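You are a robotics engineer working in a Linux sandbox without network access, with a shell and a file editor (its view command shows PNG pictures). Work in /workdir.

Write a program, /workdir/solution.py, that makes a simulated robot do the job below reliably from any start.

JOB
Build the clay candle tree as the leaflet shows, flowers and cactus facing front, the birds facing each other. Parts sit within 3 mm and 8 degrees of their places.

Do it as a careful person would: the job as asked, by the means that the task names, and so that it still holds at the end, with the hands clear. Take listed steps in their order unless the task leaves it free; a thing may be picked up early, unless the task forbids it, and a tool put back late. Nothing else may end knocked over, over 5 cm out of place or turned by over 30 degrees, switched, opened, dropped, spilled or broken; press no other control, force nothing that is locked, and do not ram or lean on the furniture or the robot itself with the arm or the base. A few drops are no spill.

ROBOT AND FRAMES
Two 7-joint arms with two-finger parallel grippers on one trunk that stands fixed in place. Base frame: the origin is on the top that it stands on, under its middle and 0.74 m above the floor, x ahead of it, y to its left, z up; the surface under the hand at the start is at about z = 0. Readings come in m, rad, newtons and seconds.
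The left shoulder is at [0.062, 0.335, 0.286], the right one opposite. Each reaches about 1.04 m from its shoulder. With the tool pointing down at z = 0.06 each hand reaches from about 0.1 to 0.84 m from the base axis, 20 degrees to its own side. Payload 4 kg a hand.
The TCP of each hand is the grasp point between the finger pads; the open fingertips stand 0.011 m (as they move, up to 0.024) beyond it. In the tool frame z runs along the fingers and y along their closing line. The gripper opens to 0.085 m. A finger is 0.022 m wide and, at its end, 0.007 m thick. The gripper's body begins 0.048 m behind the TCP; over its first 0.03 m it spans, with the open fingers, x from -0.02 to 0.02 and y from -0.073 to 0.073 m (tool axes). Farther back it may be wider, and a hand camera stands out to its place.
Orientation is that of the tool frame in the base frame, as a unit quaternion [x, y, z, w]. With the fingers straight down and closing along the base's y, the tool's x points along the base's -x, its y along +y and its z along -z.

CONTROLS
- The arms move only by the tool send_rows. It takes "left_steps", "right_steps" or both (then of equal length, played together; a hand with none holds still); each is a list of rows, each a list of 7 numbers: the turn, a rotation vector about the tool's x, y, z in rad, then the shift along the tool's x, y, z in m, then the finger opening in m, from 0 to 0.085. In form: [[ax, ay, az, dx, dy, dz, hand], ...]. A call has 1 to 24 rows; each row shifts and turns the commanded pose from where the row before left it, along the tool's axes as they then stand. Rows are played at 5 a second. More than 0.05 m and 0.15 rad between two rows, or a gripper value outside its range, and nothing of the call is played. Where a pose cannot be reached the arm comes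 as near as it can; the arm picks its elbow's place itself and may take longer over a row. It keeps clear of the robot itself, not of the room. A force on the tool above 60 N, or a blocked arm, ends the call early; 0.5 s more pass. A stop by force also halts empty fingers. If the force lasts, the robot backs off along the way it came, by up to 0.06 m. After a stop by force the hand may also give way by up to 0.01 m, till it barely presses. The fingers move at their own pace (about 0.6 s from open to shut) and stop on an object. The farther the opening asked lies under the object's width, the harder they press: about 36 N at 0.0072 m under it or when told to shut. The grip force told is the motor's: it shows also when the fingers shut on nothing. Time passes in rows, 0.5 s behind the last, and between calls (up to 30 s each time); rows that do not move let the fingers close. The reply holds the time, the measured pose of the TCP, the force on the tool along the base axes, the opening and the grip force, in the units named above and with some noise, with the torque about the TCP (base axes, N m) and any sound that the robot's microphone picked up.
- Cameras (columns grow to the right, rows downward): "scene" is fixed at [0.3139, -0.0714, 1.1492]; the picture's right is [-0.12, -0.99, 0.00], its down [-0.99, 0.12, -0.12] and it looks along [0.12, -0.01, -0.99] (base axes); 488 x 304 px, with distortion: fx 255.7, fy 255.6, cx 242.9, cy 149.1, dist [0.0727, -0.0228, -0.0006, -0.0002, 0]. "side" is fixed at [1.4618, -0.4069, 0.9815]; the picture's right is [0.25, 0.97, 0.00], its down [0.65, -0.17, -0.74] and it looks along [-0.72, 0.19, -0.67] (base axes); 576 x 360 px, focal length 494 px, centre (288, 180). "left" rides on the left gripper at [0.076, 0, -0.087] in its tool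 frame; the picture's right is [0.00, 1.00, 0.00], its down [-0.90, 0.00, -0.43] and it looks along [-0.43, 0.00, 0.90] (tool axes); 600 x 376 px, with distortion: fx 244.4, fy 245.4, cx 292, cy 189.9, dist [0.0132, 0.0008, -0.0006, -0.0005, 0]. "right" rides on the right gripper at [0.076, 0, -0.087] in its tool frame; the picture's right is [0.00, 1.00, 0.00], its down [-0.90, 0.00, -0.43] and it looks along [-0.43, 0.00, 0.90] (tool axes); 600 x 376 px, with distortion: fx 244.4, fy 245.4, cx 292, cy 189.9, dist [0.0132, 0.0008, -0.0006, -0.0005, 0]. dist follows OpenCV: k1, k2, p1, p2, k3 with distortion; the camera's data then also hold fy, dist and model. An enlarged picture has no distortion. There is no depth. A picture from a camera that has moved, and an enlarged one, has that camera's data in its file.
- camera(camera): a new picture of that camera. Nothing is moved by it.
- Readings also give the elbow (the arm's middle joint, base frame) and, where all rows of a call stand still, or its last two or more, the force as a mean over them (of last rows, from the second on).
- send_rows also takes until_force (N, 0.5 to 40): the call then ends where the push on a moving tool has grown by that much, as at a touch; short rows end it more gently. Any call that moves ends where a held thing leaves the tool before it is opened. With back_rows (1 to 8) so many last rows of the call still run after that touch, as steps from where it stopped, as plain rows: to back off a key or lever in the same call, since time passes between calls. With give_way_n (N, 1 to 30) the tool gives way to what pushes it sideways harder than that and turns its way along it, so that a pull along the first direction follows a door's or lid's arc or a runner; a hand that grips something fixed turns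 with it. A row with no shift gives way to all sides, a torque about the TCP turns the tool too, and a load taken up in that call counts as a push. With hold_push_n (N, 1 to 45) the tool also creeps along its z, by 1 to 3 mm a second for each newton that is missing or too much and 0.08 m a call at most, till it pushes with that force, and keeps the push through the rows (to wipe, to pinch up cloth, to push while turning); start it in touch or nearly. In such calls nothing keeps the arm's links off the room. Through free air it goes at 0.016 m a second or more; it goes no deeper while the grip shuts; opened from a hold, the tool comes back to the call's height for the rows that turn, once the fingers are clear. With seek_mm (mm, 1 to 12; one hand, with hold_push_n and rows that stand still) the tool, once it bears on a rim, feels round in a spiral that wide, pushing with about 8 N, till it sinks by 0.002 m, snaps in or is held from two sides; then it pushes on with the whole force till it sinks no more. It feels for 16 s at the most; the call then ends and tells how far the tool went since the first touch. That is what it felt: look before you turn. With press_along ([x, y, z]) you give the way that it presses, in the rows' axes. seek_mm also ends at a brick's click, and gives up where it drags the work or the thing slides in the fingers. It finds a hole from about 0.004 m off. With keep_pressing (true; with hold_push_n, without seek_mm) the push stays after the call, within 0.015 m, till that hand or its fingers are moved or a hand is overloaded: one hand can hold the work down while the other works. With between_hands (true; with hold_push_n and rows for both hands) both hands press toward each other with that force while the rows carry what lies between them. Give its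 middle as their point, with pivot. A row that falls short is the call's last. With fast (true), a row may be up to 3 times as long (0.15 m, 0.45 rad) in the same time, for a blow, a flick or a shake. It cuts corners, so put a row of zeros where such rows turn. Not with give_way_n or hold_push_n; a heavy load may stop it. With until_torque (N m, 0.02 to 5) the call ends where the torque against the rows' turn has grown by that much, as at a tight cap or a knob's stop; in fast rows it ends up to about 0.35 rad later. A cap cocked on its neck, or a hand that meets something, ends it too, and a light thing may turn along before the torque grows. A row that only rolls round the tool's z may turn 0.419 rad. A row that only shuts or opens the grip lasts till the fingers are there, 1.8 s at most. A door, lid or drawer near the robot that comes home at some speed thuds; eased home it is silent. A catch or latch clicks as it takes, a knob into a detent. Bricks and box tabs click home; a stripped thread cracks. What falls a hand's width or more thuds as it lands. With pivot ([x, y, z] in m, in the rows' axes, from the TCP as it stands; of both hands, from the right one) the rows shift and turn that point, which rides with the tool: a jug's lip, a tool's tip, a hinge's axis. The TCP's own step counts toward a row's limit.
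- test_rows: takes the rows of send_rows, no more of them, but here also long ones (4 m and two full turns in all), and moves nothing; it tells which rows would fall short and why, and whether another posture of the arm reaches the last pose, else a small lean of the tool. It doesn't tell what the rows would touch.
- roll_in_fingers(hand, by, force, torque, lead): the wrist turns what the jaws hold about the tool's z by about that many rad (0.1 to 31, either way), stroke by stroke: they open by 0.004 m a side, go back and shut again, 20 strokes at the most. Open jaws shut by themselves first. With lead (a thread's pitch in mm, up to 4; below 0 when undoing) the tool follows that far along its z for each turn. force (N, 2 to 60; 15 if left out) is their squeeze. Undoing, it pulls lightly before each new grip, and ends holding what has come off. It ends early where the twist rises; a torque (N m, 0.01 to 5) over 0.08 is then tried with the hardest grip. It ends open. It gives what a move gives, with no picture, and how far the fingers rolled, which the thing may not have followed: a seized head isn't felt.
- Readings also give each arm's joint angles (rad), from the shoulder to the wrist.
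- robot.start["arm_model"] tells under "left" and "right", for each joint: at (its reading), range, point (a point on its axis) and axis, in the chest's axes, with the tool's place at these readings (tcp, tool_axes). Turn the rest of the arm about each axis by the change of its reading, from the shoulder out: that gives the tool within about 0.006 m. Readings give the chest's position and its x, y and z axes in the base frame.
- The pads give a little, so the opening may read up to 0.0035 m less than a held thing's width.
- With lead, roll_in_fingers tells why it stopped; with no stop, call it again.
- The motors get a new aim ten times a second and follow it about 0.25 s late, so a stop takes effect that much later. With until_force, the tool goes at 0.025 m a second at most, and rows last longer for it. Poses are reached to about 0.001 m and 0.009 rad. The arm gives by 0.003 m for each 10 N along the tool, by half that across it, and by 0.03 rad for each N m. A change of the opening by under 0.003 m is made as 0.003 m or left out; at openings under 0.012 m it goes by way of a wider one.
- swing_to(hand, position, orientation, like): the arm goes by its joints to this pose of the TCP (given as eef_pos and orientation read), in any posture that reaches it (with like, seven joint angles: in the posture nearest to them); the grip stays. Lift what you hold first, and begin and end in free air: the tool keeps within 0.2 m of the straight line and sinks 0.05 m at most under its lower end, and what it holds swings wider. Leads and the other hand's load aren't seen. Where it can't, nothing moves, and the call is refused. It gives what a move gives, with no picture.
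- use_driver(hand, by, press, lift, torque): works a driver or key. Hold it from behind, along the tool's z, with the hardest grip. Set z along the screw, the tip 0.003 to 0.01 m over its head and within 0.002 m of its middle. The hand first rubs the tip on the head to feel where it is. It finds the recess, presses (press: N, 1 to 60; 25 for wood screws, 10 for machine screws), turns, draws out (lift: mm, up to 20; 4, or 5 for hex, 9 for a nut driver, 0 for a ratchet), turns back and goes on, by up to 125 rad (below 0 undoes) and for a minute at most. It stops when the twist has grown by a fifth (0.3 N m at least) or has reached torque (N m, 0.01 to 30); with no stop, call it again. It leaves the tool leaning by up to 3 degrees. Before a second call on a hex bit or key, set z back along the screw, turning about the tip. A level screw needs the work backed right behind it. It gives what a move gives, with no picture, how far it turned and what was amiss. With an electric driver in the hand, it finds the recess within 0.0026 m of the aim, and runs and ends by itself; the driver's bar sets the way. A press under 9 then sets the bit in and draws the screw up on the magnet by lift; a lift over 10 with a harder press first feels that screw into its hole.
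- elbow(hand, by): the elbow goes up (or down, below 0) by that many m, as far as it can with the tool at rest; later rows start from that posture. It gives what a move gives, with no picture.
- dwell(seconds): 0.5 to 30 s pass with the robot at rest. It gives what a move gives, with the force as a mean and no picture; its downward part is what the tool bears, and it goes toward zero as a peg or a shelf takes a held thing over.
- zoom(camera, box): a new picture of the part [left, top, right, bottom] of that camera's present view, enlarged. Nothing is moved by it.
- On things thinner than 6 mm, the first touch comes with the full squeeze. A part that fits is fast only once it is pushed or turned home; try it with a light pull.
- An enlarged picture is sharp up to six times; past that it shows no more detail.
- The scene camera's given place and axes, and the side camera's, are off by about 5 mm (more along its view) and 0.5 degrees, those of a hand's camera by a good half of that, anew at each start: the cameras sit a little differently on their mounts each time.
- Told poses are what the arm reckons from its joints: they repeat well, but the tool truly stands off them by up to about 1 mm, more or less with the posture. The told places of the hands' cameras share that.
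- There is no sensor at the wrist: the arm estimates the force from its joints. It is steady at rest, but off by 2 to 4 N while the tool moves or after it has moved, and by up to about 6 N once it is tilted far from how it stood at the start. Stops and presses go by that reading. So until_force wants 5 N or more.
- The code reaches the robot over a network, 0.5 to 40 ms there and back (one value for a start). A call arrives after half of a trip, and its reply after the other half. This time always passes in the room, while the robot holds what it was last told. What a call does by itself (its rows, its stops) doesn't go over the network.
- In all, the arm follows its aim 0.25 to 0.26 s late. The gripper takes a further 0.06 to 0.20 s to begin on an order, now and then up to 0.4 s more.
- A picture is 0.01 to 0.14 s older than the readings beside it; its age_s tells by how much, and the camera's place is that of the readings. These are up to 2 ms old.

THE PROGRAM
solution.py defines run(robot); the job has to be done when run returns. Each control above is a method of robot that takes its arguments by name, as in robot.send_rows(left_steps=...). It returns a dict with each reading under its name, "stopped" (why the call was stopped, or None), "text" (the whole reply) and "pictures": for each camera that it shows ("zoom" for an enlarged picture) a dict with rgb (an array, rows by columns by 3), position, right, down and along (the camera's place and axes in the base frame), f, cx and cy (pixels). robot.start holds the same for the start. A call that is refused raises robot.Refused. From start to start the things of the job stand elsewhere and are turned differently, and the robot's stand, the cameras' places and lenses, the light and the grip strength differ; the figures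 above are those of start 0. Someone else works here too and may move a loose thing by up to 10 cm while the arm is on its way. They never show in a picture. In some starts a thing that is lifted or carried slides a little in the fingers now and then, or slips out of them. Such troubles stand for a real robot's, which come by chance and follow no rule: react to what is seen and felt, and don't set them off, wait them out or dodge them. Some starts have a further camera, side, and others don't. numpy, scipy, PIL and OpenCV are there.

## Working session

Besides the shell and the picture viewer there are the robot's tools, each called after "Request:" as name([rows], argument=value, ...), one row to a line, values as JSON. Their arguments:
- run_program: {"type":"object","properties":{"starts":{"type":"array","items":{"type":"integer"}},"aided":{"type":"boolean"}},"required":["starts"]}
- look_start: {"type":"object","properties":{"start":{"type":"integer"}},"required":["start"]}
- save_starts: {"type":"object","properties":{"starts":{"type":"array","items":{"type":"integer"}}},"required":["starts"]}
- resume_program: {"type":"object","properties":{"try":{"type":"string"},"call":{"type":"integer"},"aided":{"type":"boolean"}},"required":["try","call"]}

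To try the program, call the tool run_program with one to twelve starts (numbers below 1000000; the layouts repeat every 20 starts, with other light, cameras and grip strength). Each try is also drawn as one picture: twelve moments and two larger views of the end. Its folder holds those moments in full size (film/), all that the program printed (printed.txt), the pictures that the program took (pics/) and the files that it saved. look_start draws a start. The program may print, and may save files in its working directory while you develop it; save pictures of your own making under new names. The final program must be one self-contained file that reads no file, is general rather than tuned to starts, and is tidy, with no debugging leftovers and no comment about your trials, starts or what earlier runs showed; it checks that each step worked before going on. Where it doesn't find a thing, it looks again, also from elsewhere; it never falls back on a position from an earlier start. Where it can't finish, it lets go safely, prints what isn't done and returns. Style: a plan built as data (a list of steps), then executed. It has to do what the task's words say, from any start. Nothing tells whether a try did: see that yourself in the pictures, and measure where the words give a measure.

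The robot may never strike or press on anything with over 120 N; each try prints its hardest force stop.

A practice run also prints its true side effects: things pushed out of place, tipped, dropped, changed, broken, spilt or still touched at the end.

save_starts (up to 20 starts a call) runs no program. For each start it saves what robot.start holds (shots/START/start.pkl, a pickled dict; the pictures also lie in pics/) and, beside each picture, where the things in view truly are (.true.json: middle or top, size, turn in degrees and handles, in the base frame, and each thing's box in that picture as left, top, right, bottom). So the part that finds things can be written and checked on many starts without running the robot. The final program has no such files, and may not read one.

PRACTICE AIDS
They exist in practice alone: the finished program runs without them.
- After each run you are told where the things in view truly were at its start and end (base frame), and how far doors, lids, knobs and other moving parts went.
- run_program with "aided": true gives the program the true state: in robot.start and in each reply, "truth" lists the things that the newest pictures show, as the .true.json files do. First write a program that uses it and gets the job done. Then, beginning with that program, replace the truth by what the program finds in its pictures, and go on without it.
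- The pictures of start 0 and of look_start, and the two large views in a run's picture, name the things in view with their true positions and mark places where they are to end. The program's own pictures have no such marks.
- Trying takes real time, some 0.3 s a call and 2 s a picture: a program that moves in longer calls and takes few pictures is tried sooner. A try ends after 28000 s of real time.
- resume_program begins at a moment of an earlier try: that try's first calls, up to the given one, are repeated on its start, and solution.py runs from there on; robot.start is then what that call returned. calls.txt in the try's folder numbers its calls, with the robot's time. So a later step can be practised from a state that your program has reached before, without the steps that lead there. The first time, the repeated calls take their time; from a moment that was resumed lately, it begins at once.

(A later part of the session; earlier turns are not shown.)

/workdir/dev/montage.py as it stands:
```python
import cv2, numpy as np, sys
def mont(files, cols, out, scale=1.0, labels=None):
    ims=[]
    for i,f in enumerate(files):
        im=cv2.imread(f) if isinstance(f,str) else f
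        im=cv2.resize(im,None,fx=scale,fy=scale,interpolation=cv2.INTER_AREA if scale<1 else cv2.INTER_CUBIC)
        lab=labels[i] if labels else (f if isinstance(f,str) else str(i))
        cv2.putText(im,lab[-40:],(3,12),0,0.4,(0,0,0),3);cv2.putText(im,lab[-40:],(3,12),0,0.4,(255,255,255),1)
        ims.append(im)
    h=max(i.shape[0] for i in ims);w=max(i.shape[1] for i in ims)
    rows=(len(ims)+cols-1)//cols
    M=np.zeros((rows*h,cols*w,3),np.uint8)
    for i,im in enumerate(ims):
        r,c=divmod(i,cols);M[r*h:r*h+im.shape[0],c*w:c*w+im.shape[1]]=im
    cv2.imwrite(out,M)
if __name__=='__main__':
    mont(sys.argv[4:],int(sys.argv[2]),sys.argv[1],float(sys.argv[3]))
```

```bash
cd /workdir && cat src/50_arm.py src/60_world.py
```

```text
# ---------------------------------------------------------------- the arms

FOLDED = np.array([(0, 0.05, 0, 1.4, 0, 1.7, 0), (0, -0.3, 0, 1.55, 0, 1.85, 0)])


class Arm:
    """One arm: its kinematics, its camera's mount, and its state as last read."""

    def __init__(self, side, start):
        model = start["arm_model"][side]
        chest = pose(start["chest position"], np.transpose(start["chest axes"]))
        self.side, self.at, self.limits = side, np.array(model["at"]), np.array(model["range"])
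        self.pivots = apply(chest, model["point"])
        self.axes = unit(np.array(model["axis"]) @ chest[:3, :3].T)
        self.foot = self.pivots[0] * (1, 1, 0)
        self.read(start)
        self.first_tool = self.tool
        self.mount = inverse(self.tool) @ told_frame(start["pictures"][side])
        self.mount_error = np.eye(4)
        self.asked = min(self.opening, 0.085)
        self.load = self.in_hand = None

    def read(self, reply):
        turn = Rotation.from_quat(reply[self.side + "_orientation"]).as_matrix()
        self.tool = pose(reply[self.side + "_eef_pos"], turn)
        self.joints = np.array(reply[self.side + "_joint angles"])
        self.opening = reply[self.side + "_grip_width"]
        self.force = np.array(reply[self.side + "_contact_force"])

    def chain(self, postures):
        """The tool poses, and the joints' pivots and axes, for rows of joint angles."""
        frames = np.tile(np.eye(4), (len(postures), 1, 1))
        pivots, axes = [], []
        for pivot, axis, angles in zip(self.pivots, self.axes, (postures - self.at).T):
            pivots.append(frames[:, :3, :3] @ pivot + frames[:, :3, 3])
            axes.append(frames[:, :3, :3] @ axis)
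            frames[:, :3, :3] = frames[:, :3, :3] @ Rotation.from_rotvec(np.outer(angles, axis)).as_matrix()
            frames[:, :3, 3] = pivots[-1] - frames[:, :3, :3] @ pivot
        return frames @ self.first_tool, np.stack(pivots, 1), np.stack(axes, 1)

    def tool_at(self, posture):
        return self.chain(posture[None])[0][0]

    def solve(self, tools, seeds, margin=0.1):
        """Postures near `seeds`, with the same third joint, for tool poses; NaN where none is."""
        tools = np.array(tools)
        postures = np.array(np.broadcast_to(seeds, (len(tools), 7)))
        for step in range(16):
            now, pivots, axes = self.chain(postures)
            turn = turn_vector(tools[:, :3, :3] @ now[:, :3, :3].transpose(0, 2, 1))
            if step < 2:
                postures[:, 6] += (turn * axes[:, 6]).sum(1)
                continue
            error = np.c_[tools[:, :3, 3] - now[:, :3, 3], 0.3 * turn]
            slopes = np.concatenate([np.cross(axes, now[:, None, :3, 3] - pivots), 0.3 * axes], 2)
            slopes[:, 2] = 0
            square = slopes.transpose(0, 2, 1) @ slopes + 1e-4 * np.eye(6)
            change = (slopes @ np.linalg.solve(square, error[..., None]))[..., 0]
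            postures += change / np.maximum(1, 2 * np.abs(change).max(1, keepdims=True))
        postures = wrap(postures)
        good = (np.linalg.norm(error, axis=1) < MM) & (self.slack(postures) > margin)
        return np.where(good[:, None] & (postures[:, 3:4] > 0.3), postures, np.nan)

    def reach(self, tools, elbow=0.0):
        """Elbow-up postures for tool poses, with the third joint at `elbow`."""
        tools = np.array(tools)
        wrists = tools[:, :3, 3] - 0.31 * tools[:, :3, 2] - self.foot
        seeds = np.tile([0, 0.4, elbow, 1.5, 0, 1.2, 0], (len(tools), 1))
        seeds[:, 0] = np.arctan2(wrists[:, 1], wrists[:, 0]) * self.axes[0, 2]
        return self.solve(tools, seeds)

    def slack(self, postures):
        return np.minimum(postures - self.limits[:, 0], self.limits[:, 1] - postures).min(-1)

    def column(self):
        return turned(lathe(UNKNOWN, [(0, 50), (190, 50), (230, 68), (330, 68), (350, 40)]),
                      pose(self.foot))

    def links(self):
        """The moving links as they stand, without the hand."""
        shoulder, elbow, wrist, flange = self.chain(self.joints[None])[1][0, [1, 3, 5, 6]] / MM
        return (cone(UNKNOWN, shoulder, elbow, 62, 62) + ball(UNKNOWN, elbow, 75)
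                + cone(UNKNOWN, elbow, wrist, 60, 52) + ball(UNKNOWN, wrist, 65)
                + cone(UNKNOWN, wrist, flange, 52, 44))

    def hand(self):
        return turned(hand_solids(self.opening / MM), self.tool)

    def solids(self):
        return self.column() + self.links() + self.hand()

    def cloud(self):
        """Points on the hand and its load, in the tool frame."""
        points = hand_points(5 * round(self.opening / MM / 5), 8)
        return points if self.load is None else np.r_[points, apply(self.in_hand, self.load.kind.points[::3])]


# ---------------------------------------------------------------- what stands where

LEAST_SCORE, SURE_SCORE = 0.55, 0.72
SMALL_KINDS = [kind for kind in KIT if kind not in (FOOT, LONG_BOUGH, SHORT_BOUGH)]
Sighting = namedtuple("Sighting", "kind match worth")


class Part:
    """A part that has been found: `worth` rates its best sighting, `base` is what it is built on."""

    def __init__(self, kind, frame, worth):
        self.kind, self.pose, self.worth, self.base = kind, frame, worth, None

    def solids(self):
        return turned(self.kind.solids, self.pose)

    def points(self):
        return apply(self.pose, self.kind.points)

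    def middle(self):
        return apply(self.pose, UP * self.kind.height / 2)


class World:
    """The table (its y points to the wall), the leaflet and the parts, as far as seen."""

    CELL, HALF = 0.008, 170

    def __init__(self, arms):
        self.arms, self.parts = arms, []
        self.table = self.leaflet = None
        self.unexplored = 0.25  # up to this height there may be things that are not known yet
        side = (np.arange(2 * self.HALF) - self.HALF) * self.CELL
        self.ground = grid(side, side, [0])
        self.votes, self.whites = np.zeros((len(self.ground), 3)), []

    def fixtures(self):
        return MAST + ([] if self.leaflet is None else turned(LEAFLET, self.leaflet))

    def robot(self):
        return [solid for arm in self.arms for solid in arm.solids()]

    def around(self, *left_out):
        """The fixtures and all parts but these, as solids."""
        return self.fixtures() + [s for part in self.parts if part not in left_out for s in part.solids()]

    def over_table(self, points, margin=0.0):
        return (np.abs(apply(inverse(self.table), points)[..., :2]) < TABLE_SIZE / 2 - margin).all(-1)

    def table_colour(self, view):
        """The colour of the table top in this view, or None if too little of it shows."""
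        spots = view.on_level(pixel_grid(view), 0)
        known = (self.over_table(spots, 0.03) if self.table is not None else
                 (np.abs(spots - self.arms[0].foot * (1, 0, 0))[..., :2] < (0.08, 0.33)).all(-1))
        known &= ~covered(view, view.robot + self.around())
        return np.median(view.rgb[known], 0) if known.sum() > 300 else None

    def find_furniture(self, view):
        """Adds a wide view to what is known of the table and the leaflet."""
        relative = view.rgb / view.grey
        value = relative.mean(2)
        tint = np.ptp(relative, axis=2) / (value + 0.05)
        told = ~covered(view, view.robot + MAST) & ~view.blank()
        top = ramp(tint, 0.16, 0.08) * ramp(value, 1.35, 1.2) * ramp(value, 0.4, 0.55)
        floor = ramp(relative[..., 0] / (relative[..., 2] + 0.01), 1.17, 1.27) * (value > 0.6)
        white = ramp(value, 1.15, 1.3) * ramp(tint, 0.3, 0.2)
        near = np.linalg.norm(self.ground - view.eye, axis=1) < 2.5 * view.eye[2]
        self.votes += view.look_up(np.dstack([top * told, floor * told, told]), self.ground) * near[:, None]
        self.whites.append((view, (2 * white - 1) * told))
        self.fit_table()
        self.fit_leaflet()

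    def fit_table(self):
        """The table is the grey oblong under both arms, with floor to be seen before it."""
        side = 2 * self.HALF
        seen = (self.votes[:, :2] / (self.votes[:, 2:] + 0.3)).astype(np.float32)
        feet, best = np.array([arm.foot for arm in self.arms]), -np.inf
        size = np.rint(TABLE_SIZE / self.CELL).astype(int)
        for angle in np.arange(0, np.pi, DEG / 2):
            turn = yawed(angle)[:2, :2]
            warp = np.c_[turn[::-1], self.HALF - turn[::-1].sum(1) * self.HALF]
            top, floor = cv2.split(cv2.warpAffine(seen.reshape(side, side, 2), warp, (side, side),
                                                  flags=cv2.INTER_LINEAR | cv2.WARP_INVERSE_MAP))
            sums = (cv2.boxFilter(top - 4 * floor, -1, size, normalize=False)
                    + 2 * cv2.boxFilter(floor, -1, size + 12, normalize=False))
            across = feet[:, :2] @ turn
            low, high = across.max(0) - TABLE_SIZE / 2, across.min(0) + TABLE_SIZE / 2
            (x0, y0), (x1, y1) = (np.array([low, high]) / self.CELL + self.HALF).astype(int)
            sums = sums[y0:y1 + 1, x0:x1 + 1]
            if sums.size and sums.max() > best:
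                best, (y, x) = sums.max(), np.unravel_index(sums.argmax(), sums.shape)
                centre = (np.array([x + x0, y + y0, self.HALF]) - self.HALF) * self.CELL
                self.table = yawed(angle) @ pose(centre)
        x, y, _ = apply(inverse(self.table), self.ground).T
        beside = (np.abs(x) < TABLE_SIZE[0] / 2) & (np.abs(np.abs(y) - TABLE_SIZE[1] / 2 - 0.08) < 0.08)
        if seen[beside, 1] @ np.sign(y[beside]) > 0:
            self.table = self.table @ yawed(np.pi)

    def fit_leaflet(self):
        """The leaflet is the white board before the wall that faces the table's front."""
        width, length = LEAFLET_SIZE * MM
        sheet = grid(np.linspace(-0.48, 0.48, 12) * width, np.linspace(0.02, 0.98, 9) * length, [0])
        rim = grid(np.linspace(-0.56, 0.56, 14) * width, np.linspace(-0.1, 0.4, 6) * length, [0])
        rim = rim[(np.abs(rim[:, 0]) > width / 2) | (rim[:, 1] < -0.01)]
        x, y, z = apply(LEAFLET_FACE, np.r_[sheet, rim]).T
        signs = np.r_[np.ones(len(sheet)), -2 * np.ones(len(rim))]

        def best_of(places):
            cos, sin = np.cos(places[:, 2:]), np.sin(places[:, 2:])
            spots = apply(self.table, np.stack(np.broadcast_arrays(
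                places[:, :1] + cos * x - sin * y, places[:, 1:2] + sin * x + cos * y, z), -1))
            return places[sum(view.look_up(white, spots) @ signs for view, white in self.whites).argmax()]

        place = best_of(grid(np.arange(-25, 26) * 0.02, np.arange(12) * 0.02, np.arange(-3, 4) * 8 * DEG))
        place = best_of(place + grid(*[np.arange(-5, 6)] * 3) * (0.004, 0.004, 1.5 * DEG))
        self.leaflet = self.table @ pose((*place[:2], 0), UP * place[2])

    def loose(self, kind=None):
        """The parts that are neither built in nor held."""
        held = [arm.load for arm in self.arms]
        return [part for part in self.parts
                if part.base is None and part not in held and kind in (None, part.kind)]

    def notice(self, view, fallen=()):
        """Brings the loose parts up to date with a view; those of `fallen` kinds may be lying."""
        shares = colour_shares(view.rgb, view.grey)
        blind = np.eye(UNKNOWN + 1)[UNKNOWN]
        spots = view.on_level(pixel_grid(view), 0)
        far = np.linalg.norm(spots - view.eye, axis=2) > min(2.2 * view.eye[2], 2.6 * MM * view.focal)
        shares[far | view.blank() | ~self.over_table(spots, 0.004)] = blind
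        shares[covered(view, view.robot + self.around(*self.loose()))] = blind

        def sighting(kind, frame, reach):
            match = likeness(view, shares, kind, frame, reach)
            grain = np.linalg.norm(frame[:3, 3] - view.eye) / view.focal / MM
            return Sighting(kind, match, match.score * match.visible ** 0.5 - 0.12 * grain)

        def account_for(part):
            shares[covered(view, part.solids())] = blind

        doubtful = {}
        for part in sorted(self.loose(), key=lambda p: -len(p.kind.points)):
            seen = sighting(part.kind, part.pose, 0.008)
            if seen.match.score > SURE_SCORE or seen.match.visible < 0.6 and seen.match.score > 0.3:
                if seen.worth > part.worth and seen.match.visible > 0.9:
                    part.pose, part.worth = seen.match.pose, seen.worth
                account_for(part)
            elif seen.match.visible >= 0.6:
                doubtful[part] = seen
        for kinds in ([FOOT], [LONG_BOUGH], [SHORT_BOUGH], SMALL_KINDS):
            middles = {colour: patches(view, shares, colour) for colour in {kind.colour for kind in kinds}}
            found = [sighting(kind, frame, 0.02 if kind is FOOT else 0.006) for kind in kinds
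                     for rest in (kind.rests if kind in fallen else [np.eye(4)])
                     for frame in guesses(view, middles[kind.colour], kind, rest)]
            for seen in sorted(found, key=lambda s: -s.match.score):
                if seen.match.score > LEAST_SCORE and seen.match.visible > 0.6:
                    seen = sighting(seen.kind, seen.match.pose, 0.002)
                    if seen.match.score > LEAST_SCORE and seen.match.visible > 0.6:
                        account_for(self.enter(seen, doubtful))
        self.parts = [part for part in self.parts if part not in doubtful
                      or doubtful[part].match.score > 0.3 or doubtful[part].match.visible < 0.8]

    def enter(self, seen, doubtful):
        """Takes a sighting for a new part, or for the one that was known in about that place."""
        new = Part(seen.kind, seen.match.pose, seen.worth)
        for old in self.loose():
            same = old.kind is new.kind
            if np.linalg.norm(old.middle() - new.middle()) < (1 if same and KIT[new.kind] == 1 else 0.02):
                gone = old in doubtful and doubtful.pop(old).match.score < seen.match.score - 0.15
                if gone or new.worth > old.worth:
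                    old.kind, old.pose, old.worth = new.kind, new.pose, new.worth
                return old
        self.parts.append(new)
        return new
```

```bash
cd /workdir && cat src/70_paths.py; cat lib.py dev/lib.py 2>/dev/null; cat t4.py dev/t4.py 2>/dev/null
```

```text
# ---------------------------------------------------------------- finding ways

MAST_POINTS, LEAFLET_POINTS = surface_points(MAST, 6 * MM), surface_points(LEAFLET, 6 * MM)
TRAVEL_ROOM, LINK_ROOM, FINGER_ROOM = 0.022, 0.012, 2.5 * MM
ELBOWS = (0, 0.6, -0.6, 1.1, -1.1)

# Balls that enclose an arm's links: between which two joints, how far along, and the radius.
LINK_BALLS = np.array([(1, 3, share, 0.058) for share in np.linspace(0.42, 0.88, 5)]
                      + [(3, 5, 0, 0.072), (5, 6, 0, 0.06), (5, 6, 0.3, 0.05), (5, 6, 0.55, 0.043)]
                      + [(3, 5, share, 0.055) for share in np.linspace(0.17, 0.85, 5)])


def link_balls(pivots):
    start, end = (pivots[:, LINK_BALLS[:, column].astype(int)] for column in (0, 1))
    return start + (end - start) * LINK_BALLS[:, 2:3]


def effort(postures, others):
    """About how much it takes to swing between postures."""
    change = np.abs(postures - others)
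    return change.max(-1) + 0.15 * change.sum(-1)


class Obstacles:
    """A cloud of points, the table and the wall, to measure the room that is left to an arm."""

    def __init__(self, world, points):
        columns = [surface_points(arm.column(), 6 * MM) for arm in world.arms]
        leaflet = apply(world.leaflet, LEAFLET_POINTS)
        self.tree = cKDTree(np.concatenate([MAST_POINTS, leaflet, *columns, *points]), balanced_tree=False)
        self.level, self.backward = world.unexplored, world.table[:3, 1]
        self.wall = world.table[:3, 3] @ self.backward + TABLE_SIZE[1] / 2 - 0.02

    @classmethod
    def of(cls, world, arm):
        """All that this arm and its load can run into, the other arm included."""
        others = [surface_points(other.links() + other.hand(), 10 * MM)
                  for other in world.arms if other is not arm]
        return cls(world, others + [part.points() for part in world.parts if part is not arm.load])

    def room(self, points, limit):
        near = self.tree.query(points, distance_upper_bound=limit)[0]
        return np.minimum(np.minimum(near, limit), self.wall - points @ self.backward)

    def link_room(self, pivots):
        return (self.room(link_balls(pivots), 0.12) - LINK_BALLS[:, 3]).min(1)

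    def arm_room(self, arm, postures, cloud):
        """The least room around the links, and a cloud of points that moves with the tool."""
        tools, pivots, _ = arm.chain(postures)
        points = cloud @ tools[:, :3, :3].transpose(0, 2, 1) + tools[:, None, :3, 3]
        upper_arm = np.linalg.norm(points[:, ::5, None] - link_balls(pivots)[:, None, :5], axis=3)
        return np.min([self.link_room(pivots), self.room(points, 0.03).min(1),
                       points[..., 2].min(1) - self.level, upper_arm.min((1, 2)) - 0.065], 0)


def route(arm, goal, obstacles):
    """Postures to swing through from where the arm stands to `goal`, or None."""
    cloud = arm.cloud()
    ends = np.array([arm.joints, goal])
    end_rooms = np.minimum(obstacles.arm_room(arm, ends, cloud), TRAVEL_ROOM)
    end_tools = arm.chain(ends)[0]

    def free(postures):
        """Near the two ends, which may be tight, less room is asked for."""
        tools = arm.chain(postures)[0]
        away = np.linalg.norm(tools[:, None, :3, 3] - end_tools[:, :3, 3], axis=2)
        asked = np.minimum((end_rooms - 0.15 * np.abs(end_rooms) - MM + 0.12 * away).min(1), TRAVEL_ROOM)
        return obstacles.arm_room(arm, postures, cloud) > asked

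    def free_between(one, other):
        count = 6 + int(np.abs(other - one) @ (60, 60, 35, 45, 25, 30, 12))
        postures = np.linspace(one, other, count)[1:-1]
        return all(free(postures[start::4]).all() for start in range(4))

    between = np.linspace(*ends, 5)
    tools = arm.chain(between)[0]
    vias = [arm.solve(pose(UP * rise) @ tools, between) for rise in (0.04, 0.09, 0.16, 0.25, 0.35)]
    vias += [np.where((1, 0, 0, 0, 0, 0, 1), between, folded) for folded in FOLDED]
    vias = np.concatenate(vias)
    vias = vias[np.isfinite(vias[:, 0])]
    scattered = np.repeat(vias, 4, 0)
    scattered += np.random.default_rng(0).normal(size=scattered.shape) * (0.4, 0.3, 0.4, 0.3, 0.3, 0.3, 0.6)
    for nodes in (vias, np.r_[vias, scattered[arm.slack(scattered) > 0.1]]):
        nodes = np.r_[ends, nodes[free(nodes)]]
        costs, passed = effort(nodes[:, None], nodes) + 0.35, set()
        for _ in range(500):
            before, path = dijkstra(costs, indices=1, return_predecessors=True)[1], [0]
            while before[path[-1]] >= 0:
                path.append(before[path[-1]])
            if len(path) == 1:
                break
            for a, b in zip(path, path[1:]):
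                if (a, b) not in passed and not free_between(nodes[a], nodes[b]):
                    costs[a, b] = costs[b, a] = 0
                    break
                passed.add((a, b))
            else:
                return nodes[path[1:]]
    return None


def pointing_down(direction, tilt):
    """The tool's turn when it closes along `direction` and leans to its camera's side by `tilt`."""
    return yawed(direction - np.pi / 2) @ pose(turn=(0, np.pi, 0)) @ pose(turn=(0, -tilt, 0))


# The tool's pose in a part's frame. Holds with one key are the same to the part's symmetry.
Hold = namedtuple("Hold", "key tool width cost")
Way = namedtuple("Way", "arm hold tool posture")


@functools.cache
def holds_of(kind):
    holds = []
    for grip, tilt in itertools.product(kind.grips, range(-50, 51, 10)):
        for direction in grip.directions:
            turn = pointing_down(direction * DEG, tilt * DEG)
            past_axis = (14 - 11 * abs(np.sin(tilt * DEG))) / np.cos(tilt * DEG)
            place = UP * (grip.low + 14) + turn[:3, 2] * (past_axis - fingertip(grip.width))
            key = (grip, tilt, direction % (360 // kind.symmetry) if kind.symmetry else 0)
            cost = (tilt / 22) ** 2 + 0.3 * (tilt < 0) + 0.8 * (kind.symmetry == 2 and direction % 90 > 0)
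            holds.append(Hold(key, shifted(turn, place * MM), grip.width, cost))
    return holds


class Site:
    """A part in some pose, and the ways in which a hand can go straight down on it and up again."""

    def __init__(self, world, part, frame, holds, depth=0.0):
        self.frame, self.rooms = frame, {}
        own = apply(frame, part.kind.points)
        self.rise = max(depth + 0.025, np.ptp(own[:, 2]) + 0.02)
        self.points = np.concatenate([own] + [p.points() for p in world.parts if p is not part])
        self.world, self.ways = world, []
        tools = frame @ np.array([hold.tool for hold in holds])
        self.pad_level = min(apply(tool, pad_corners(hold.width))[:, 2].min()
                             for tool, hold in zip(tools, holds))
        beneath = ((self.points[:, 2] < self.pad_level - 0.3 * MM)
                   & (np.linalg.norm(self.points[:, :2] - own[:, :2].mean(0), axis=1) < 0.06))
        self.obstacles = Obstacles(world, [self.points[~beneath]])
        for arm in [arm for arm in world.arms if arm.load is part] or world.arms:
            waiting = np.flatnonzero(tools[:, 2, 2] < -0.45)
            for elbow in ELBOWS:
                waiting = self.try_reaching(arm, holds, tools, waiting, elbow)

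    def try_reaching(self, arm, holds, tools, waiting, elbow):
        """Notes the ways that work with this elbow and returns the holds that are still without."""
        if not len(waiting):
            return waiting
        low = arm.reach(tools[waiting], elbow)
        numbers, low = waiting[np.isfinite(low[:, 0])], low[np.isfinite(low[:, 0])]
        if not len(numbers):
            return waiting
        high = arm.solve(pose(UP * self.rise) @ tools[numbers], low)
        good = effort(low, high) < 1.2
        for postures in (low, np.where(good[:, None], high, low)):
            good &= self.obstacles.link_room(arm.chain(postures)[1]) > LINK_ROOM
        self.ways += [Way(arm, holds[n], tools[n], q) for n, q in zip(numbers[good], high[good])]
        return np.setdiff1d(waiting, numbers[good])

    def room(self, way):
        """The least room that the opened hand has on its way down."""
        if id(way.hold) not in self.rooms:
            points = apply(way.tool, hand_points(way.hold.width + OPENING_PLAY, 3.5))
            room = 0.008 if points[:, 2].min() > max(self.pad_level - 2 * MM, 0.5 * MM) else 0
            for rise in np.linspace(0, self.rise, 2 + int(self.rise / 0.008)):
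                if room > FINGER_ROOM:
                    room = min(room, self.obstacles.room(points + UP * rise, room).min())
            self.rooms[id(way.hold)] = room
        return self.rooms[id(way.hold)]

    def tightness(self, way):
        room = self.room(way)
        return np.inf if room <= FINGER_ROOM else (max(0.0065 - room, 0) / 0.002) ** 2


def strain(way):
    """How poorly a way suits: a hand that leans, and joints near their ends."""
    return way.hold.cost / 2 + 3 * max(0.35 - way.arm.slack(way.posture), 0)


def best_ways(*sites):
    """One way for each site in turn, all with the same arm and hold; or None."""
    options = [(0.0, ())]
    for site in sites:
        alike = {}
        for way in site.ways:
            alike.setdefault((way.arm, way.hold.key), []).append((way, strain(way)))
        options = [(cost + extra + 0.4 * effort(ways[-1].posture if ways else way.arm.joints, way.posture),
                    ways + (way,))
                   for cost, ways in options
                   for way, extra in (alike.get((ways[0].arm, ways[0].hold.key), []) if ways
                                      else itertools.chain(*alike.values()))]
    least, best = np.inf, None
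    for cost, ways in sorted(options, key=lambda option: option[0]):
        for site, way in zip(sites[::-1], ways[::-1]):
            cost += site.tightness(way) if cost < least else 0
        if cost < least:
            least, best = cost, ways
    return best
import glob,sys
sys.path.insert(0,'/workdir/dev')
from common import loadpic,load,truth
from montage import mont
for _f in sorted(glob.glob('/workdir/src/*.py')):
    exec(compile(open(_f).read(),_f,'exec'),globals())
NM={'clay tree foot':'foot','clay cactus':'cactus','clay pineapple':'pineapple','yellow clay flower':'yellow flower','pink clay flower':'pink flower','clay bird':'bird','candle cup':'cup','red candle':'candle'}
KN={k.name:k for k in KIT}
def edge_overlay(im,view,solids,col=(0,255,255),scale=1):
    v=View(view.frame,view.focal*scale,view.centre*scale,view.size*scale)
    d,w=render(v,solids)
    e=(w!=np.roll(w,1,0))|(w!=np.roll(w,1,1))
    im[e]=col
    return im
from lib import *
import time
def world_of(s):
    d=load(s);arms=[Arm(h,d) for h in('left','right')];w=World(arms)
    v=View.of(d['pictures']['scene'],robot=w.robot());v.grey=w.table_colour(v);w.find_furniture(v)
    for a in arms:
        u=View.of(d['pictures'][a.side],robot=w.robot());u.grey=w.table_colour(u)
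        if u.grey is not None: w.find_furniture(u)
    for t in truth(s):
        k=NM.get(t['name'],t['name'])
        if k in KN: w.parts.append(Part(KN[k],pose([*t['centre'][:2],0])@yawed(t['yaw']*DEG),1))
    w.unexplored=0
    return w
if __name__=='__main__':
  for s in map(int,sys.argv[1:]):
    w=world_of(s);built={'foot':w.loose(FOOT)[0]};t0=time.time();out=[]
    for st in PLAN:
        tg=built[st.base].pose@pose(np.array(st.place)*MM,UP*st.turn*DEG)
        c=w.loose(st.kind)
        if not c: p=Part(st.kind,None,1);res='?';
        else: p=c[0]
        b=Site(w,p,tg,holds_of(p.kind),st.depth*MM)
        ways=best_ways(Site(w,p,p.pose,holds_of(p.kind)),b) if c else None
        if ways is None:
            wb=best_ways(b);wa=best_ways(Site(w,p,p.pose,holds_of(p.kind))) if c else 1
            res=('?' if not c else 'STAGE' if wa else 'NOPICK')+(f':{wb[0].arm.side[0]}{wb[0].hold.key[1]}' if wb else ' NOPLACE')
        else: res=f'{ways[0].arm.side[0]}{ways[0].hold.key[1]}/{ways[0].hold.key[2]}({b.room(ways[1])*1000:.0f})'
        out.append(''.join(x[0] for x in st.name.split())+'='+res)
        if not c: w.parts.append(p)
        p.pose=tg;p.base=built[st.base];built[st.name]=p
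    print(s,round(time.time()-t0),' '.join(out),flush=True)
```

```bash
cd /workdir && cat dev/common.py dev/montage.py dev/t3.py; cat solution.py; cat dev/o1.txt dev/o2.txt; ls runs/*; cat runs/005*/calls.txt | head -20
```

```text
import numpy as np, cv2, pickle, json, glob
def load(s): return pickle.load(open(f'/workdir/shots/{s}/start.pkl','rb'))
def truth(s):
    d={}
    for f in glob.glob(f'/workdir/shots/{s}/pics/*.true.json'):
        for t in json.load(open(f))['things']:
            d[(t['name'],tuple(t['centre']))]=t
    return list(d.values())
def proj(p,X):
    X=np.asarray(X,float)-np.asarray(p['position'])
    x=X@np.asarray(p['right']);y=X@np.asarray(p['down']);z=X@np.asarray(p['along'])
    x=x/z;y=y/z
    if 'dist' in p:
        k1,k2,p1,p2,k3=p['dist'];r2=x*x+y*y
        g=1+k1*r2+k2*r2*r2+k3*r2**3
        x,y=x*g+2*p1*x*y+p2*(r2+2*x*x),y*g+p1*(r2+2*y*y)+2*p2*x*y
    return np.stack([p['f']*x+p['cx'],p.get('fy',p['f'])*y+p['cy']],-1)
def loadpic(f):
    p=json.load(open(f[:-4]+'.json'))
    p={k:(np.array(v) if isinstance(v,list) else v) for k,v in p.items()}
    p['rgb']=cv2.imread(f)[...,::-1].copy()
    return p
def rect(p,o,a,b,ar,br,res,step):
    A=np.arange(ar[0],ar[1],res);B=np.arange(br[1],br[0],-res)
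    X=np.array(o)+A[None,:,None]*np.array(a)/1000+B[:,None,None]*np.array(b)/1000
    uv=proj(p,X).astype(np.float32)
    im=cv2.remap(np.ascontiguousarray(p['rgb'][...,::-1]),uv[...,0]-.5,uv[...,1]-.5,cv2.INTER_CUBIC)
    o=im.copy()
    for v in range(int(np.ceil(ar[0]/step))*step,int(ar[1]),step):
        x=int((v-ar[0])/res);cv2.line(o,(x,0),(x,len(B)),(0,0,255) if v==0 else (255,255,0),1)
        if v%(2*step)==0: cv2.putText(im,str(v),(x+1,len(B)-3),0,0.35,(0,0,255),1);cv2.putText(o,str(v),(x+1,len(B)-3),0,0.35,(0,0,255),1)
    for v in range(int(np.ceil(br[0]/step))*step,int(br[1]),step):
        y=int((br[1]-v)/res);cv2.line(o,(0,y),(len(A),y),(0,0,255) if v==0 else (255,255,0),1)
        if v%(2*step)==0: cv2.putText(im,str(v),(1,y-1),0,0.35,(0,0,255),1);cv2.putText(o,str(v),(1,y-1),0,0.35,(0,0,255),1)
    return cv2.addWeighted(im,0.6,o,0.4,0)
import cv2, numpy as np, sys
def mont(files, cols, out, scale=1.0, labels=None):
    ims=[]
    for i,f in enumerate(files):
        im=cv2.imread(f) if isinstance(f,str) else f
        im=cv2.resize(im,None,fx=scale,fy=scale,interpolation=cv2.INTER_AREA if scale<1 else cv2.INTER_CUBIC)
        lab=labels[i] if labels else (f if isinstance(f,str) else str(i))
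        cv2.putText(im,lab[-40:],(3,12),0,0.4,(0,0,0),3);cv2.putText(im,lab[-40:],(3,12),0,0.4,(255,255,255),1)
        ims.append(im)
    h=max(i.shape[0] for i in ims);w=max(i.shape[1] for i in ims)
    rows=(len(ims)+cols-1)//cols
    M=np.zeros((rows*h,cols*w,3),np.uint8)
    for i,im in enumerate(ims):
        r,c=divmod(i,cols);M[r*h:r*h+im.shape[0],c*w:c*w+im.shape[1]]=im
    cv2.imwrite(out,M)
if __name__=='__main__':
    mont(sys.argv[4:],int(sys.argv[2]),sys.argv[1],float(sys.argv[3]))
from lib import *
import time
ims=[];sc={}
for s in map(int,sys.argv[1:]):
    d=load(s);arms=[Arm(h,d) for h in('left','right')];w=World(arms)
    v=View.of(d['pictures']['scene']);v.grey=w.table_colour(v);w.find_furniture(v)
    us=[]
    for a in arms:
        u=View.of(d['pictures'][a.side]);u.grey=w.table_colour(u)
        if u.grey is not None: w.find_furniture(u);us.append(u)
    t=time.time()
    for u in us: w.notice(u)
    T=truth(s);out=[]
    for p in w.parts:
        c=[(np.linalg.norm(np.array(t['centre'][:2])-p.pose[:2,3]),t) for t in T]
        e,tt=min(c,key=lambda x:x[0])
        k=NM.get(tt['name'],tt['name'])
        m=max(likeness(u,colour_shares(u.rgb,u.grey),p.kind,p.pose,0.004).score for u in us)
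        if e<0.02 and k==p.kind.name:
            dy=wrap(yaw_of(p.pose)/DEG-tt['yaw'],360/p.kind.symmetry) if p.kind.symmetry else 0
            sc.setdefault(k,[]).append((m,e*1000,abs(dy)))
        else: out.append(f'{p.kind.name}({m:.2f}) near {k} {e:.3f}')
    print(s,len(w.parts),round(time.time()-t,1),out)
    for u in us:
        im=u.rgb[...,::-1].astype(np.uint8).copy()
        for p in w.parts:
            x,y=u.project(p.middle()).clip(-999,999).astype(int);cv2.putText(im,p.kind.name,(x,y),0,0.35,(0,0,0),1)
        ims.append(im)
for k,v in sc.items(): v=np.array(v);print(k,len(v),'score',v[:,0].min().round(2),np.median(v[:,0]).round(2),'err',np.median(v[:,1]).round(1),v[:,1].max().round(1),'yaw',v[:,2].max().round())
mont(ims[:15],3,'m1.png',1)
import numpy as np, json, pickle, time
from scipy.spatial.transform import Rotation as Rot
CAM_P=np.array([0.0775,0,-0.0865]); a_=np.radians(25.48)
CAM_R=np.array([[0,1,0],[-np.cos(a_),0,-np.sin(a_)],[-np.sin(a_),0,np.cos(a_)]]).T
def down(yaw,tilt=0.0):
    # yaw: direction of tool x (camera side) in the base frame; tilt>0: the body leans toward the camera side
    x=np.array([np.cos(yaw),np.sin(yaw),0]);z=np.array([0,0,-1.0])
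    R=np.stack([x,np.cross(z,x),z],1)
    return R@Rot.from_rotvec([0,-tilt,0]).as_matrix()
class X:
    def __init__(s,robot):
        s.r=robot; s.last=dict(robot.start); s.grip={h:min(0.085,s.last[h+'_grip_width']) for h in('left','right')}; s.log=[]
    def upd(s,r):
        s.last.update(r); return r
    def pose(s,h): return np.array(s.last[h+'_eef_pos']),Rot.from_quat(s.last[h+'_orientation']).as_matrix()
    def rows(s,h,p,R,step=0.04,astep=0.14,g=None):
        p0,R0=s.pose(h); p=np.array(p,float)
        rv=Rot.from_matrix(R0.T@R).as_rotvec()
        n=max(1,int(np.ceil(max(np.linalg.norm(p-p0)/step,np.linalg.norm(rv)/astep))))
        rows=[]
        for i in range(n):
            Ri=R0@Rot.from_rotvec(rv*i/n).as_matrix()
            rows.append([*map(float,rv/n),*map(float,Ri.T@(p-p0)/n),s.grip[h] if g is None else g])
        return rows
    def move(s,h,p,R,step=0.04,astep=0.14,**kw):
        rows=s.rows(h,p,R,step,astep)
        for i in range(0,len(rows),24):
            r=s.upd(s.r.send_rows(**{h+'_steps':rows[i:i+24]},**kw))
            if r['stopped']: print('STOP',r['stopped']); break
        p1,R1=s.pose(h)
        print(h,'t',r['t'],'err',np.round((p1-p)*1000,1),np.round(Rot.from_matrix(R.T@R1).as_rotvec(),4),'q',r[h+'_joint angles'],'F',r[h+'_contact_force'],list(r['pictures']))
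        return r
    def hand(s,h,g):
        s.grip[h]=g
        r=s.upd(s.r.send_rows(**{h+'_steps':[[0,0,0,0,0,0,g]]}));print('grip',r[h+'_grip_width'],r[h+'_gripper_force'],r['t']);return r
    def swing(s,h,p,R,like=None):
        kw={} if like is None else {'like':list(like)}
        r=s.upd(s.r.swing_to(hand=h,position=[float(v) for v in p],orientation=Rot.from_matrix(R).as_quat().tolist(),**kw))
        p1,R1=s.pose(h)
        print(h,'swing t',r['t'],'err',np.round((p1-p)*1000,1),'q',r[h+'_joint angles'],r['stopped'])
        return r
    def viewpose(s,tgt,az,tilt,dist,off=0.25):
        R=down(az,tilt); Rc=R@CAM_R
        d=Rc@np.array([0,-np.sin(off),np.cos(off)])
        return np.array(tgt)-dist*d-R@CAM_P,R
    def zoom(s,h,tgt,k=6):
        p,R=s.pose(h); Rc=R@CAM_R; v=Rc.T@(np.array(tgt)-p-R@CAM_P)
        u,w=292+244.4*v[0]/v[2],190+245*v[1]/v[2]
        hw,hh=300/k,188/k
        u=min(max(u,hw),600-hw);w=min(max(w,hh),376-hh)
        r=s.r.zoom(camera=h,box=[u-hw,w-hh,u+hw,w+hh])
        return r['pictures']['zoom']

def rodrigues(axis,ang):
    K=np.array([[0,-axis[2],axis[1]],[axis[2],0,-axis[0]],[-axis[1],axis[0],0]])
    return np.eye(3)+np.sin(ang)[...,None,None]*K+(1-np.cos(ang))[...,None,None]*(K@K)
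class Kin:
    def __init__(s,m,chest):
        s.at=np.array(m['at']);s.rng=np.array(m['range']);s.pt=np.array(m['point'])+chest
        s.ax=np.array(m['axis']);s.ax/=np.linalg.norm(s.ax,axis=1)[:,None]
        s.tcp=np.array(m['tcp'])+chest;s.R=Rot.from_matrix(np.array(m['tool_axes']).T).as_matrix()
    def fk(s,q):
        q=np.atleast_2d(q);R=np.broadcast_to(np.eye(3),(len(q),3,3));t=np.zeros((len(q),3));P=[];A=[]
        for i in range(7):
            P.append(R@s.pt[i]+t);A.append(R@s.ax[i])
            R=R@rodrigues(s.ax[i],q[:,i]-s.at[i]);t=P[-1]-R@s.pt[i]
        return R@s.tcp+t,R@s.R,np.stack(P,1),np.stack(A,1)
    def ik(s,p,R,q,it=40):
        q=np.array(np.atleast_2d(q),float)
        for _ in range(it):
            pp,RR,P,A=s.fk(q)
            e=np.concatenate([p-pp,0.3*Rot.from_matrix(R@RR.transpose(0,2,1)).as_rotvec()],1)
            J=np.concatenate([np.cross(A,pp[:,None]-P),0.3*A],2).transpose(0,2,1).copy()
            J[:,:,2]=0
            dq=(J.transpose(0,2,1)@np.linalg.solve(J@J.transpose(0,2,1)+1e-4*np.eye(6),e[...,None]))[...,0]
            q+=dq*np.minimum(1,0.5/(np.abs(dq).max(1,keepdims=True)+1e-9))
        q=(q+np.pi)%(2*np.pi)-np.pi
        ok=(np.linalg.norm(e,axis=1)<1e-3)&(q>s.rng[:,0]+.03).all(1)&(q<s.rng[:,1]-.03).all(1)
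        return q,ok
def best_q(kin,p,R):
    rs=np.random.RandomState(0)
    q=np.stack([rs.uniform(-2,2,60),np.full(60,.4),rs.choice([0,0,.3,-.3,.7,-.7],60),np.full(60,1.4),rs.uniform(-.5,.5,60),np.full(60,1.2),rs.uniform(-3,3,60)],1)
    q,ok=kin.ik(np.array(p),R,q)
    if not ok.any(): return None
    q=q[ok];c=np.abs(q[:,2])+.3*np.abs(q[:,4])+(q[:,1]<-.6)*3+(np.abs(q[:,0])>2.2)*3
    return q[c.argmin()]
def run(robot):
    x=X(robot)
    def z(cam,c,k):
        p=robot.start['pictures'][cam];v=np.array(c)-p['position'];H,W=p['rgb'].shape[:2]
        u=p['cx']+p['f']*(v@p['right'])/(v@p['along']);w=p['cy']+p['f']*(v@p['down'])/(v@p['along'])
        hw,hh=W/2/k,H/2/k
        u=min(max(u,hw),W-hw);w=min(max(w,hh),H-hh)
        robot.zoom(camera=cam,box=[u-hw,w-hh,u+hw,w+hh])
    for h in('left','right'):
        p,R=x.pose(h); x.move(h,p+[0,0,0.1],R)
    z('side',[-0.03,0,0.1],6);z('side',[-0.1,0,0.45],2.5);z('side',[-0.1,0,0.8],6);z('scene',[-0.03,0,0.1],5);z('side',[0.42,0.1,0.12],5);z('scene',[0.42,0.1,0.12],2.5)
    print(' '*3000)
0 11 c=r30/75(6) lp=l10/0(7) rp=r10/0(6) lb=l-30/90(6) lyf=r10/90(7) ryf=r10/90(7) lpf=r0/90(7) rpf=r0/90(7) tb=l30/30(7) sb=r0/90(7) sb=r0/60(7) lb=r0/90(6) rb=r10/90(6) tc=r0/0(6) lc=l0/0(6) rc=?:r0 tc=?:r0 lc=?:l0 rc=?:r0
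1 10 c=l-30/75(6) lp=r10/0(7) rp=r10/0(6) lb=r-30/90(6) lyf=r10/90(7) ryf=r-10/90(7) lpf=r0/90(7) rpf=r0/105(7) tb=r-30/60(7) sb=r0/90(7) sb=l0/60(7) lb=r0/90(6) rb=r10/270(6) tc=r0/0(6) lc=r0/0(6) rc=?:r0 tc=?:l10 lc=?:r0 rc=?:r0
2 11 c=r-30/105(6) lp=r-10/0(7) rp=l-10/0(7) lb=r-30/90(6) lyf=r10/90(7) ryf=r10/90(7) lpf=r0/90(7) rpf=r-10/90(7) tb=l30/45(7) sb=r10/90(7) sb=r10/60(7) lb=r0/90(6) rb=r0/90(6) tc=r0/0(6) lc=l10/0(6) rc=?:r0 tc=?:l0 lc=?:l0 rc=?:l10
3 10 c=r30/105(6) lp=r10/0(7) rp=?:l10 lb=r-30/90(6) lyf=r10/90(7) ryf=r10/90(7) lpf=r0/90(7) rpf=r0/90(7) tb=r-30/60(7) sb=r0/90(7) sb=r0/15(7) lb=r0/90(6) rb=r10/90(6) tc=r0/0(6) lc=l10/0(6) rc=r0/0(6) tc=?:l0 lc=?:r0 rc=?:l0
4 10 c=r30/105(6) lp=r10/0(7) rp=r10/0(6) lb=r-30/60(7) lyf=r10/90(7) ryf=l10/90(7) lpf=r20/90(7) rpf=l0/90(7) tb=r-30/30(7) sb=r0/90(7) sb=r0/0(7) lb=r0/90(6) rb=r10/90(6) tc=r0/0(6) lc=r0/0(6) rc=?:l0 tc=?:r0 lc=?:r0 rc=?:r0
5 13 c=r30/105(6) lp=r10/0(7) rp=r10/0(6) lb=r-30/75(6) lyf=r10/90(7) ryf=r10/90(7) lpf=NOPICK:l0 rpf=r-10/90(7) tb=l30/60(7) sb=r0/90(7) sb=r0/60(7) lb=r0/90(6) rb=r10/90(6) tc=r10/0(6) lc=r0/0(6) rc=?:l0 tc=?:l0 lc=?:l0 rc=?:l0
6 11 c=r30/75(6) lp=r0/0(5) rp=r30/0(7) lb=l-30/90(6) lyf=r10/90(7) ryf=l10/105(7) lpf=r0/90(7) rpf=r0/90(7) tb=l30/60(7) sb=r0/90(7) sb=r10/30(7) lb=r-10/90(6) rb=r20/90(6) tc=l0/0(6) lc=r10/0(6) rc=?:l0 tc=?:l0 lc=?:l0 rc=?:l0
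7 11 c=l30/105(6) lp=l0/0(5) rp=r10/0(7) lb=r-30/90(6) lyf=l10/90(7) ryf=r10/90(7) lpf=r0/90(7) rpf=r0/105(7) tb=l30/45(7) sb=r0/90(7) sb=l0/15(7) lb=r0/90(6) rb=r0/270(6) tc=r10/0(6) lc=l0/0(6) rc=?:r0 tc=?:r0 lc=?:l0 rc=?:r0
8 10 c=r30/75(6) lp=r0/0(5) rp=l-10/0(7) lb=r-30/90(6) lyf=l10/90(7) ryf=r10/90(7) lpf=l10/90(7) rpf=l0/90(7) tb=r30/45(7) sb=r0/90(7) sb=l0/15(7) lb=r0/90(6) rb=r0/90(6) tc=r0/0(6) lc=r10/0(6) rc=?:l0 tc=?:l0 lc=?:l0 rc=?:l0
9 10 c=l-30/75(6) lp=r0/0(5) rp=l-10/0(7) lb=r-30/90(6) lyf=r10/90(7) ryf=l10/90(7) lpf=r0/90(7) rpf=l0/90(7) tb=r-30/30(7) sb=r0/90(7) sb=l0/75(7) lb=r0/90(6) rb=l10/90(6) tc=r0/0(6) lc=l-10/0(6) rc=?:l0 tc=?:r0 lc=?:r0 rc=?:l10
10 11 c=l30/105(6) lp=l10/0(7) rp=l-10/0(6) lb=l-30/105(6) lyf=l10/90(7) ryf=l10/90(7) lpf=l0/90(7) rpf=l0/90(7) tb=l-30/45(7) sb=l0/90(7) sb=l0/0(7) lb=l0/90(6) rb=l0/270(6) tc=l20/0(6) lc=l0/0(6) rc=?:r0 tc=?:l0 lc=?:l0 rc=?:l-10
11 12 c=r30/105(6) lp=r10/0(7) rp=l10/0(7) lb=l-30/90(6) lyf=r10/90(7) ryf=l10/90(7) lpf=r10/90(7) rpf=l0/90(7) tb=l-30/15(7) sb=r0/90(7) sb=l-10/75(7) lb=r0/90(6) rb=l0/90(6) tc=l-10/0(6) lc=r0/0(6) rc=?:l0 tc=?:l0 lc=?:l0 rc=?:l0
12 10 c=r30/105(6) lp=r10/0(7) rp=r10/0(6) lb=r40/60(7) lyf=l10/90(7) ryf=STAGE:l10 lpf=r0/90(7) rpf=?:l-10 tb=l-30/60(7) sb=r0/60(7) sb=r0/45(7) lb=r0/90(6) rb=r0/90(6) tc=r0/0(6) lc=l20/0(5) rc=l10/0(6) tc=?:r0 lc=?:r0 rc=?:l-10
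13 11 c=l30/105(6) lp=l0/0(5) rp=l10/0(6) lb=r-30/90(6) lyf=r0/105(7) ryf=r10/90(7) lpf=r0/90(7) rpf=r30/90(7) tb=l-30/60(7) sb=r10/90(7) sb=l0/15(7) lb=r0/90(6) rb=r0/90(6) tc=r0/0(6) lc=r0/0(6) rc=?:l10 tc=?:l0 lc=?:l0 rc=?:l10
14 12 c=r30/75(6) lp=r-10/0(7) rp=r10/0(7) lb=r-30/90(6) lyf=r10/105(7) ryf=r10/90(7) lpf=r30/75(6) rpf=r0/90(7) tb=l30/45(7) sb=r0/90(7) sb=r0/0(7) lb=r0/90(6) rb=r0/270(6) tc=l0/0(6) lc=r10/0(6) rc=?:r0 tc=?:l0 lc=?:l0 rc=?:r0
15 11 c=r30/75(6) lp=r30/0(6) rp=r10/0(7) lb=l-30/90(6) lyf=r10/90(7) ryf=r10/90(7) lpf=l-10/90(7) rpf=r0/90(7) tb=r30/60(7) sb=l10/90(7) sb=l0/45(7) lb=r0/90(6) rb=r10/270(6) tc=r0/0(6) lc=l20/0(5) rc=?:l0 tc=?:l0 lc=?:r20 rc=?:l0
16 10 c=r30/105(6) lp=r10/0(7) rp=l10/0(7) lb=r-30/105(6) lyf=r10/90(7) ryf=r10/90(7) lpf=r0/90(7) rpf=r0/90(7) tb=r-30/15(7) sb=r0/90(7) sb=l0/45(7) lb=r0/90(6) rb=r0/90(6) tc=r0/0(6) lc=l0/0(6) rc=?:l10 tc=?:l10 lc=?:l0 rc=?:r0
17 14 c=r30/105(6) lp=r10/0(7) rp=r10/0(6) lb=r-30/90(6) lyf=r10/90(7) ryf=l-10/90(7) lpf=r0/90(7) rpf=r0/90(7) tb=r30/45(7) sb=r0/90(7) sb=l0/60(7) lb=r0/90(6) rb=r0/270(6) tc=r20/0(6) lc=l20/0(5) rc=?:l0 tc=?:r0 lc=?:r0 rc=?:l0
18 14 c=l-30/105(6) lp=l-10/0(7) rp=l0/0(5) lb=r-30/90(6) lyf=r10/90(7) ryf=l10/75(7) lpf=r40/90(7) rpf=r10/105(7) tb=NOPICK:l30 sb=r0/90(7) sb=r0/75(7) lb=r0/90(6) rb=r0/90(6) tc=l-20/0(6) lc=l0/0(6) rc=?:r0 tc=?:r0 lc=?:l0 rc=?:r0
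19 12 c=l30/75(6) lp=r10/0(7) rp=r10/0(6) lb=r-30/90(6) lyf=l10/90(7) ryf=r10/75(7) lpf=r0/90(7) rpf=l0/90(7) tb=l30/75(7) sb=r0/90(7) sb=l-10/15(7) lb=r0/90(6) rb=r10/270(6) tc=r0/0(6) lc=r0/0(6) rc=?:r20 tc=?:l0 lc=?:l0 rc=?:r20
runs/002_start9:
calls.txt
film
film.png
pics
printed.txt
solution.py

runs/003_start9:
calls.txt
film
film.png
pics
printed.txt
solution.py

runs/004_start9:
calls.txt
film
film.png
meta.pkl
pics
printed.txt
solution.py

runs/005_start9:
calls.txt
film
film.png
pics
printed.txt
solution.py

runs/006_start9:
calls.txt
film
film.png
pics
printed.txt
solution.py

runs/007_start12:
calls.txt
film
film.png
pics
printed.txt
solution.py
1 1.6 s send_rows
2 2.8 s send_rows
3 13.0 s swing_to
4 14.2 s send_rows
5 14.2 s zoom
6 14.2 s zoom
7 14.3 s zoom
8 14.3 s zoom
9 14.4 s zoom
10 14.4 s zoom
11 14.5 s zoom
12 14.5 s zoom
13 14.6 s zoom
14 15.9 s send_rows
15 26.7 s swing_to
16 38.5 s swing_to
17 39.3 s send_rows
18 39.3 s zoom
19 39.4 s zoom
20 39.4 s zoom
```

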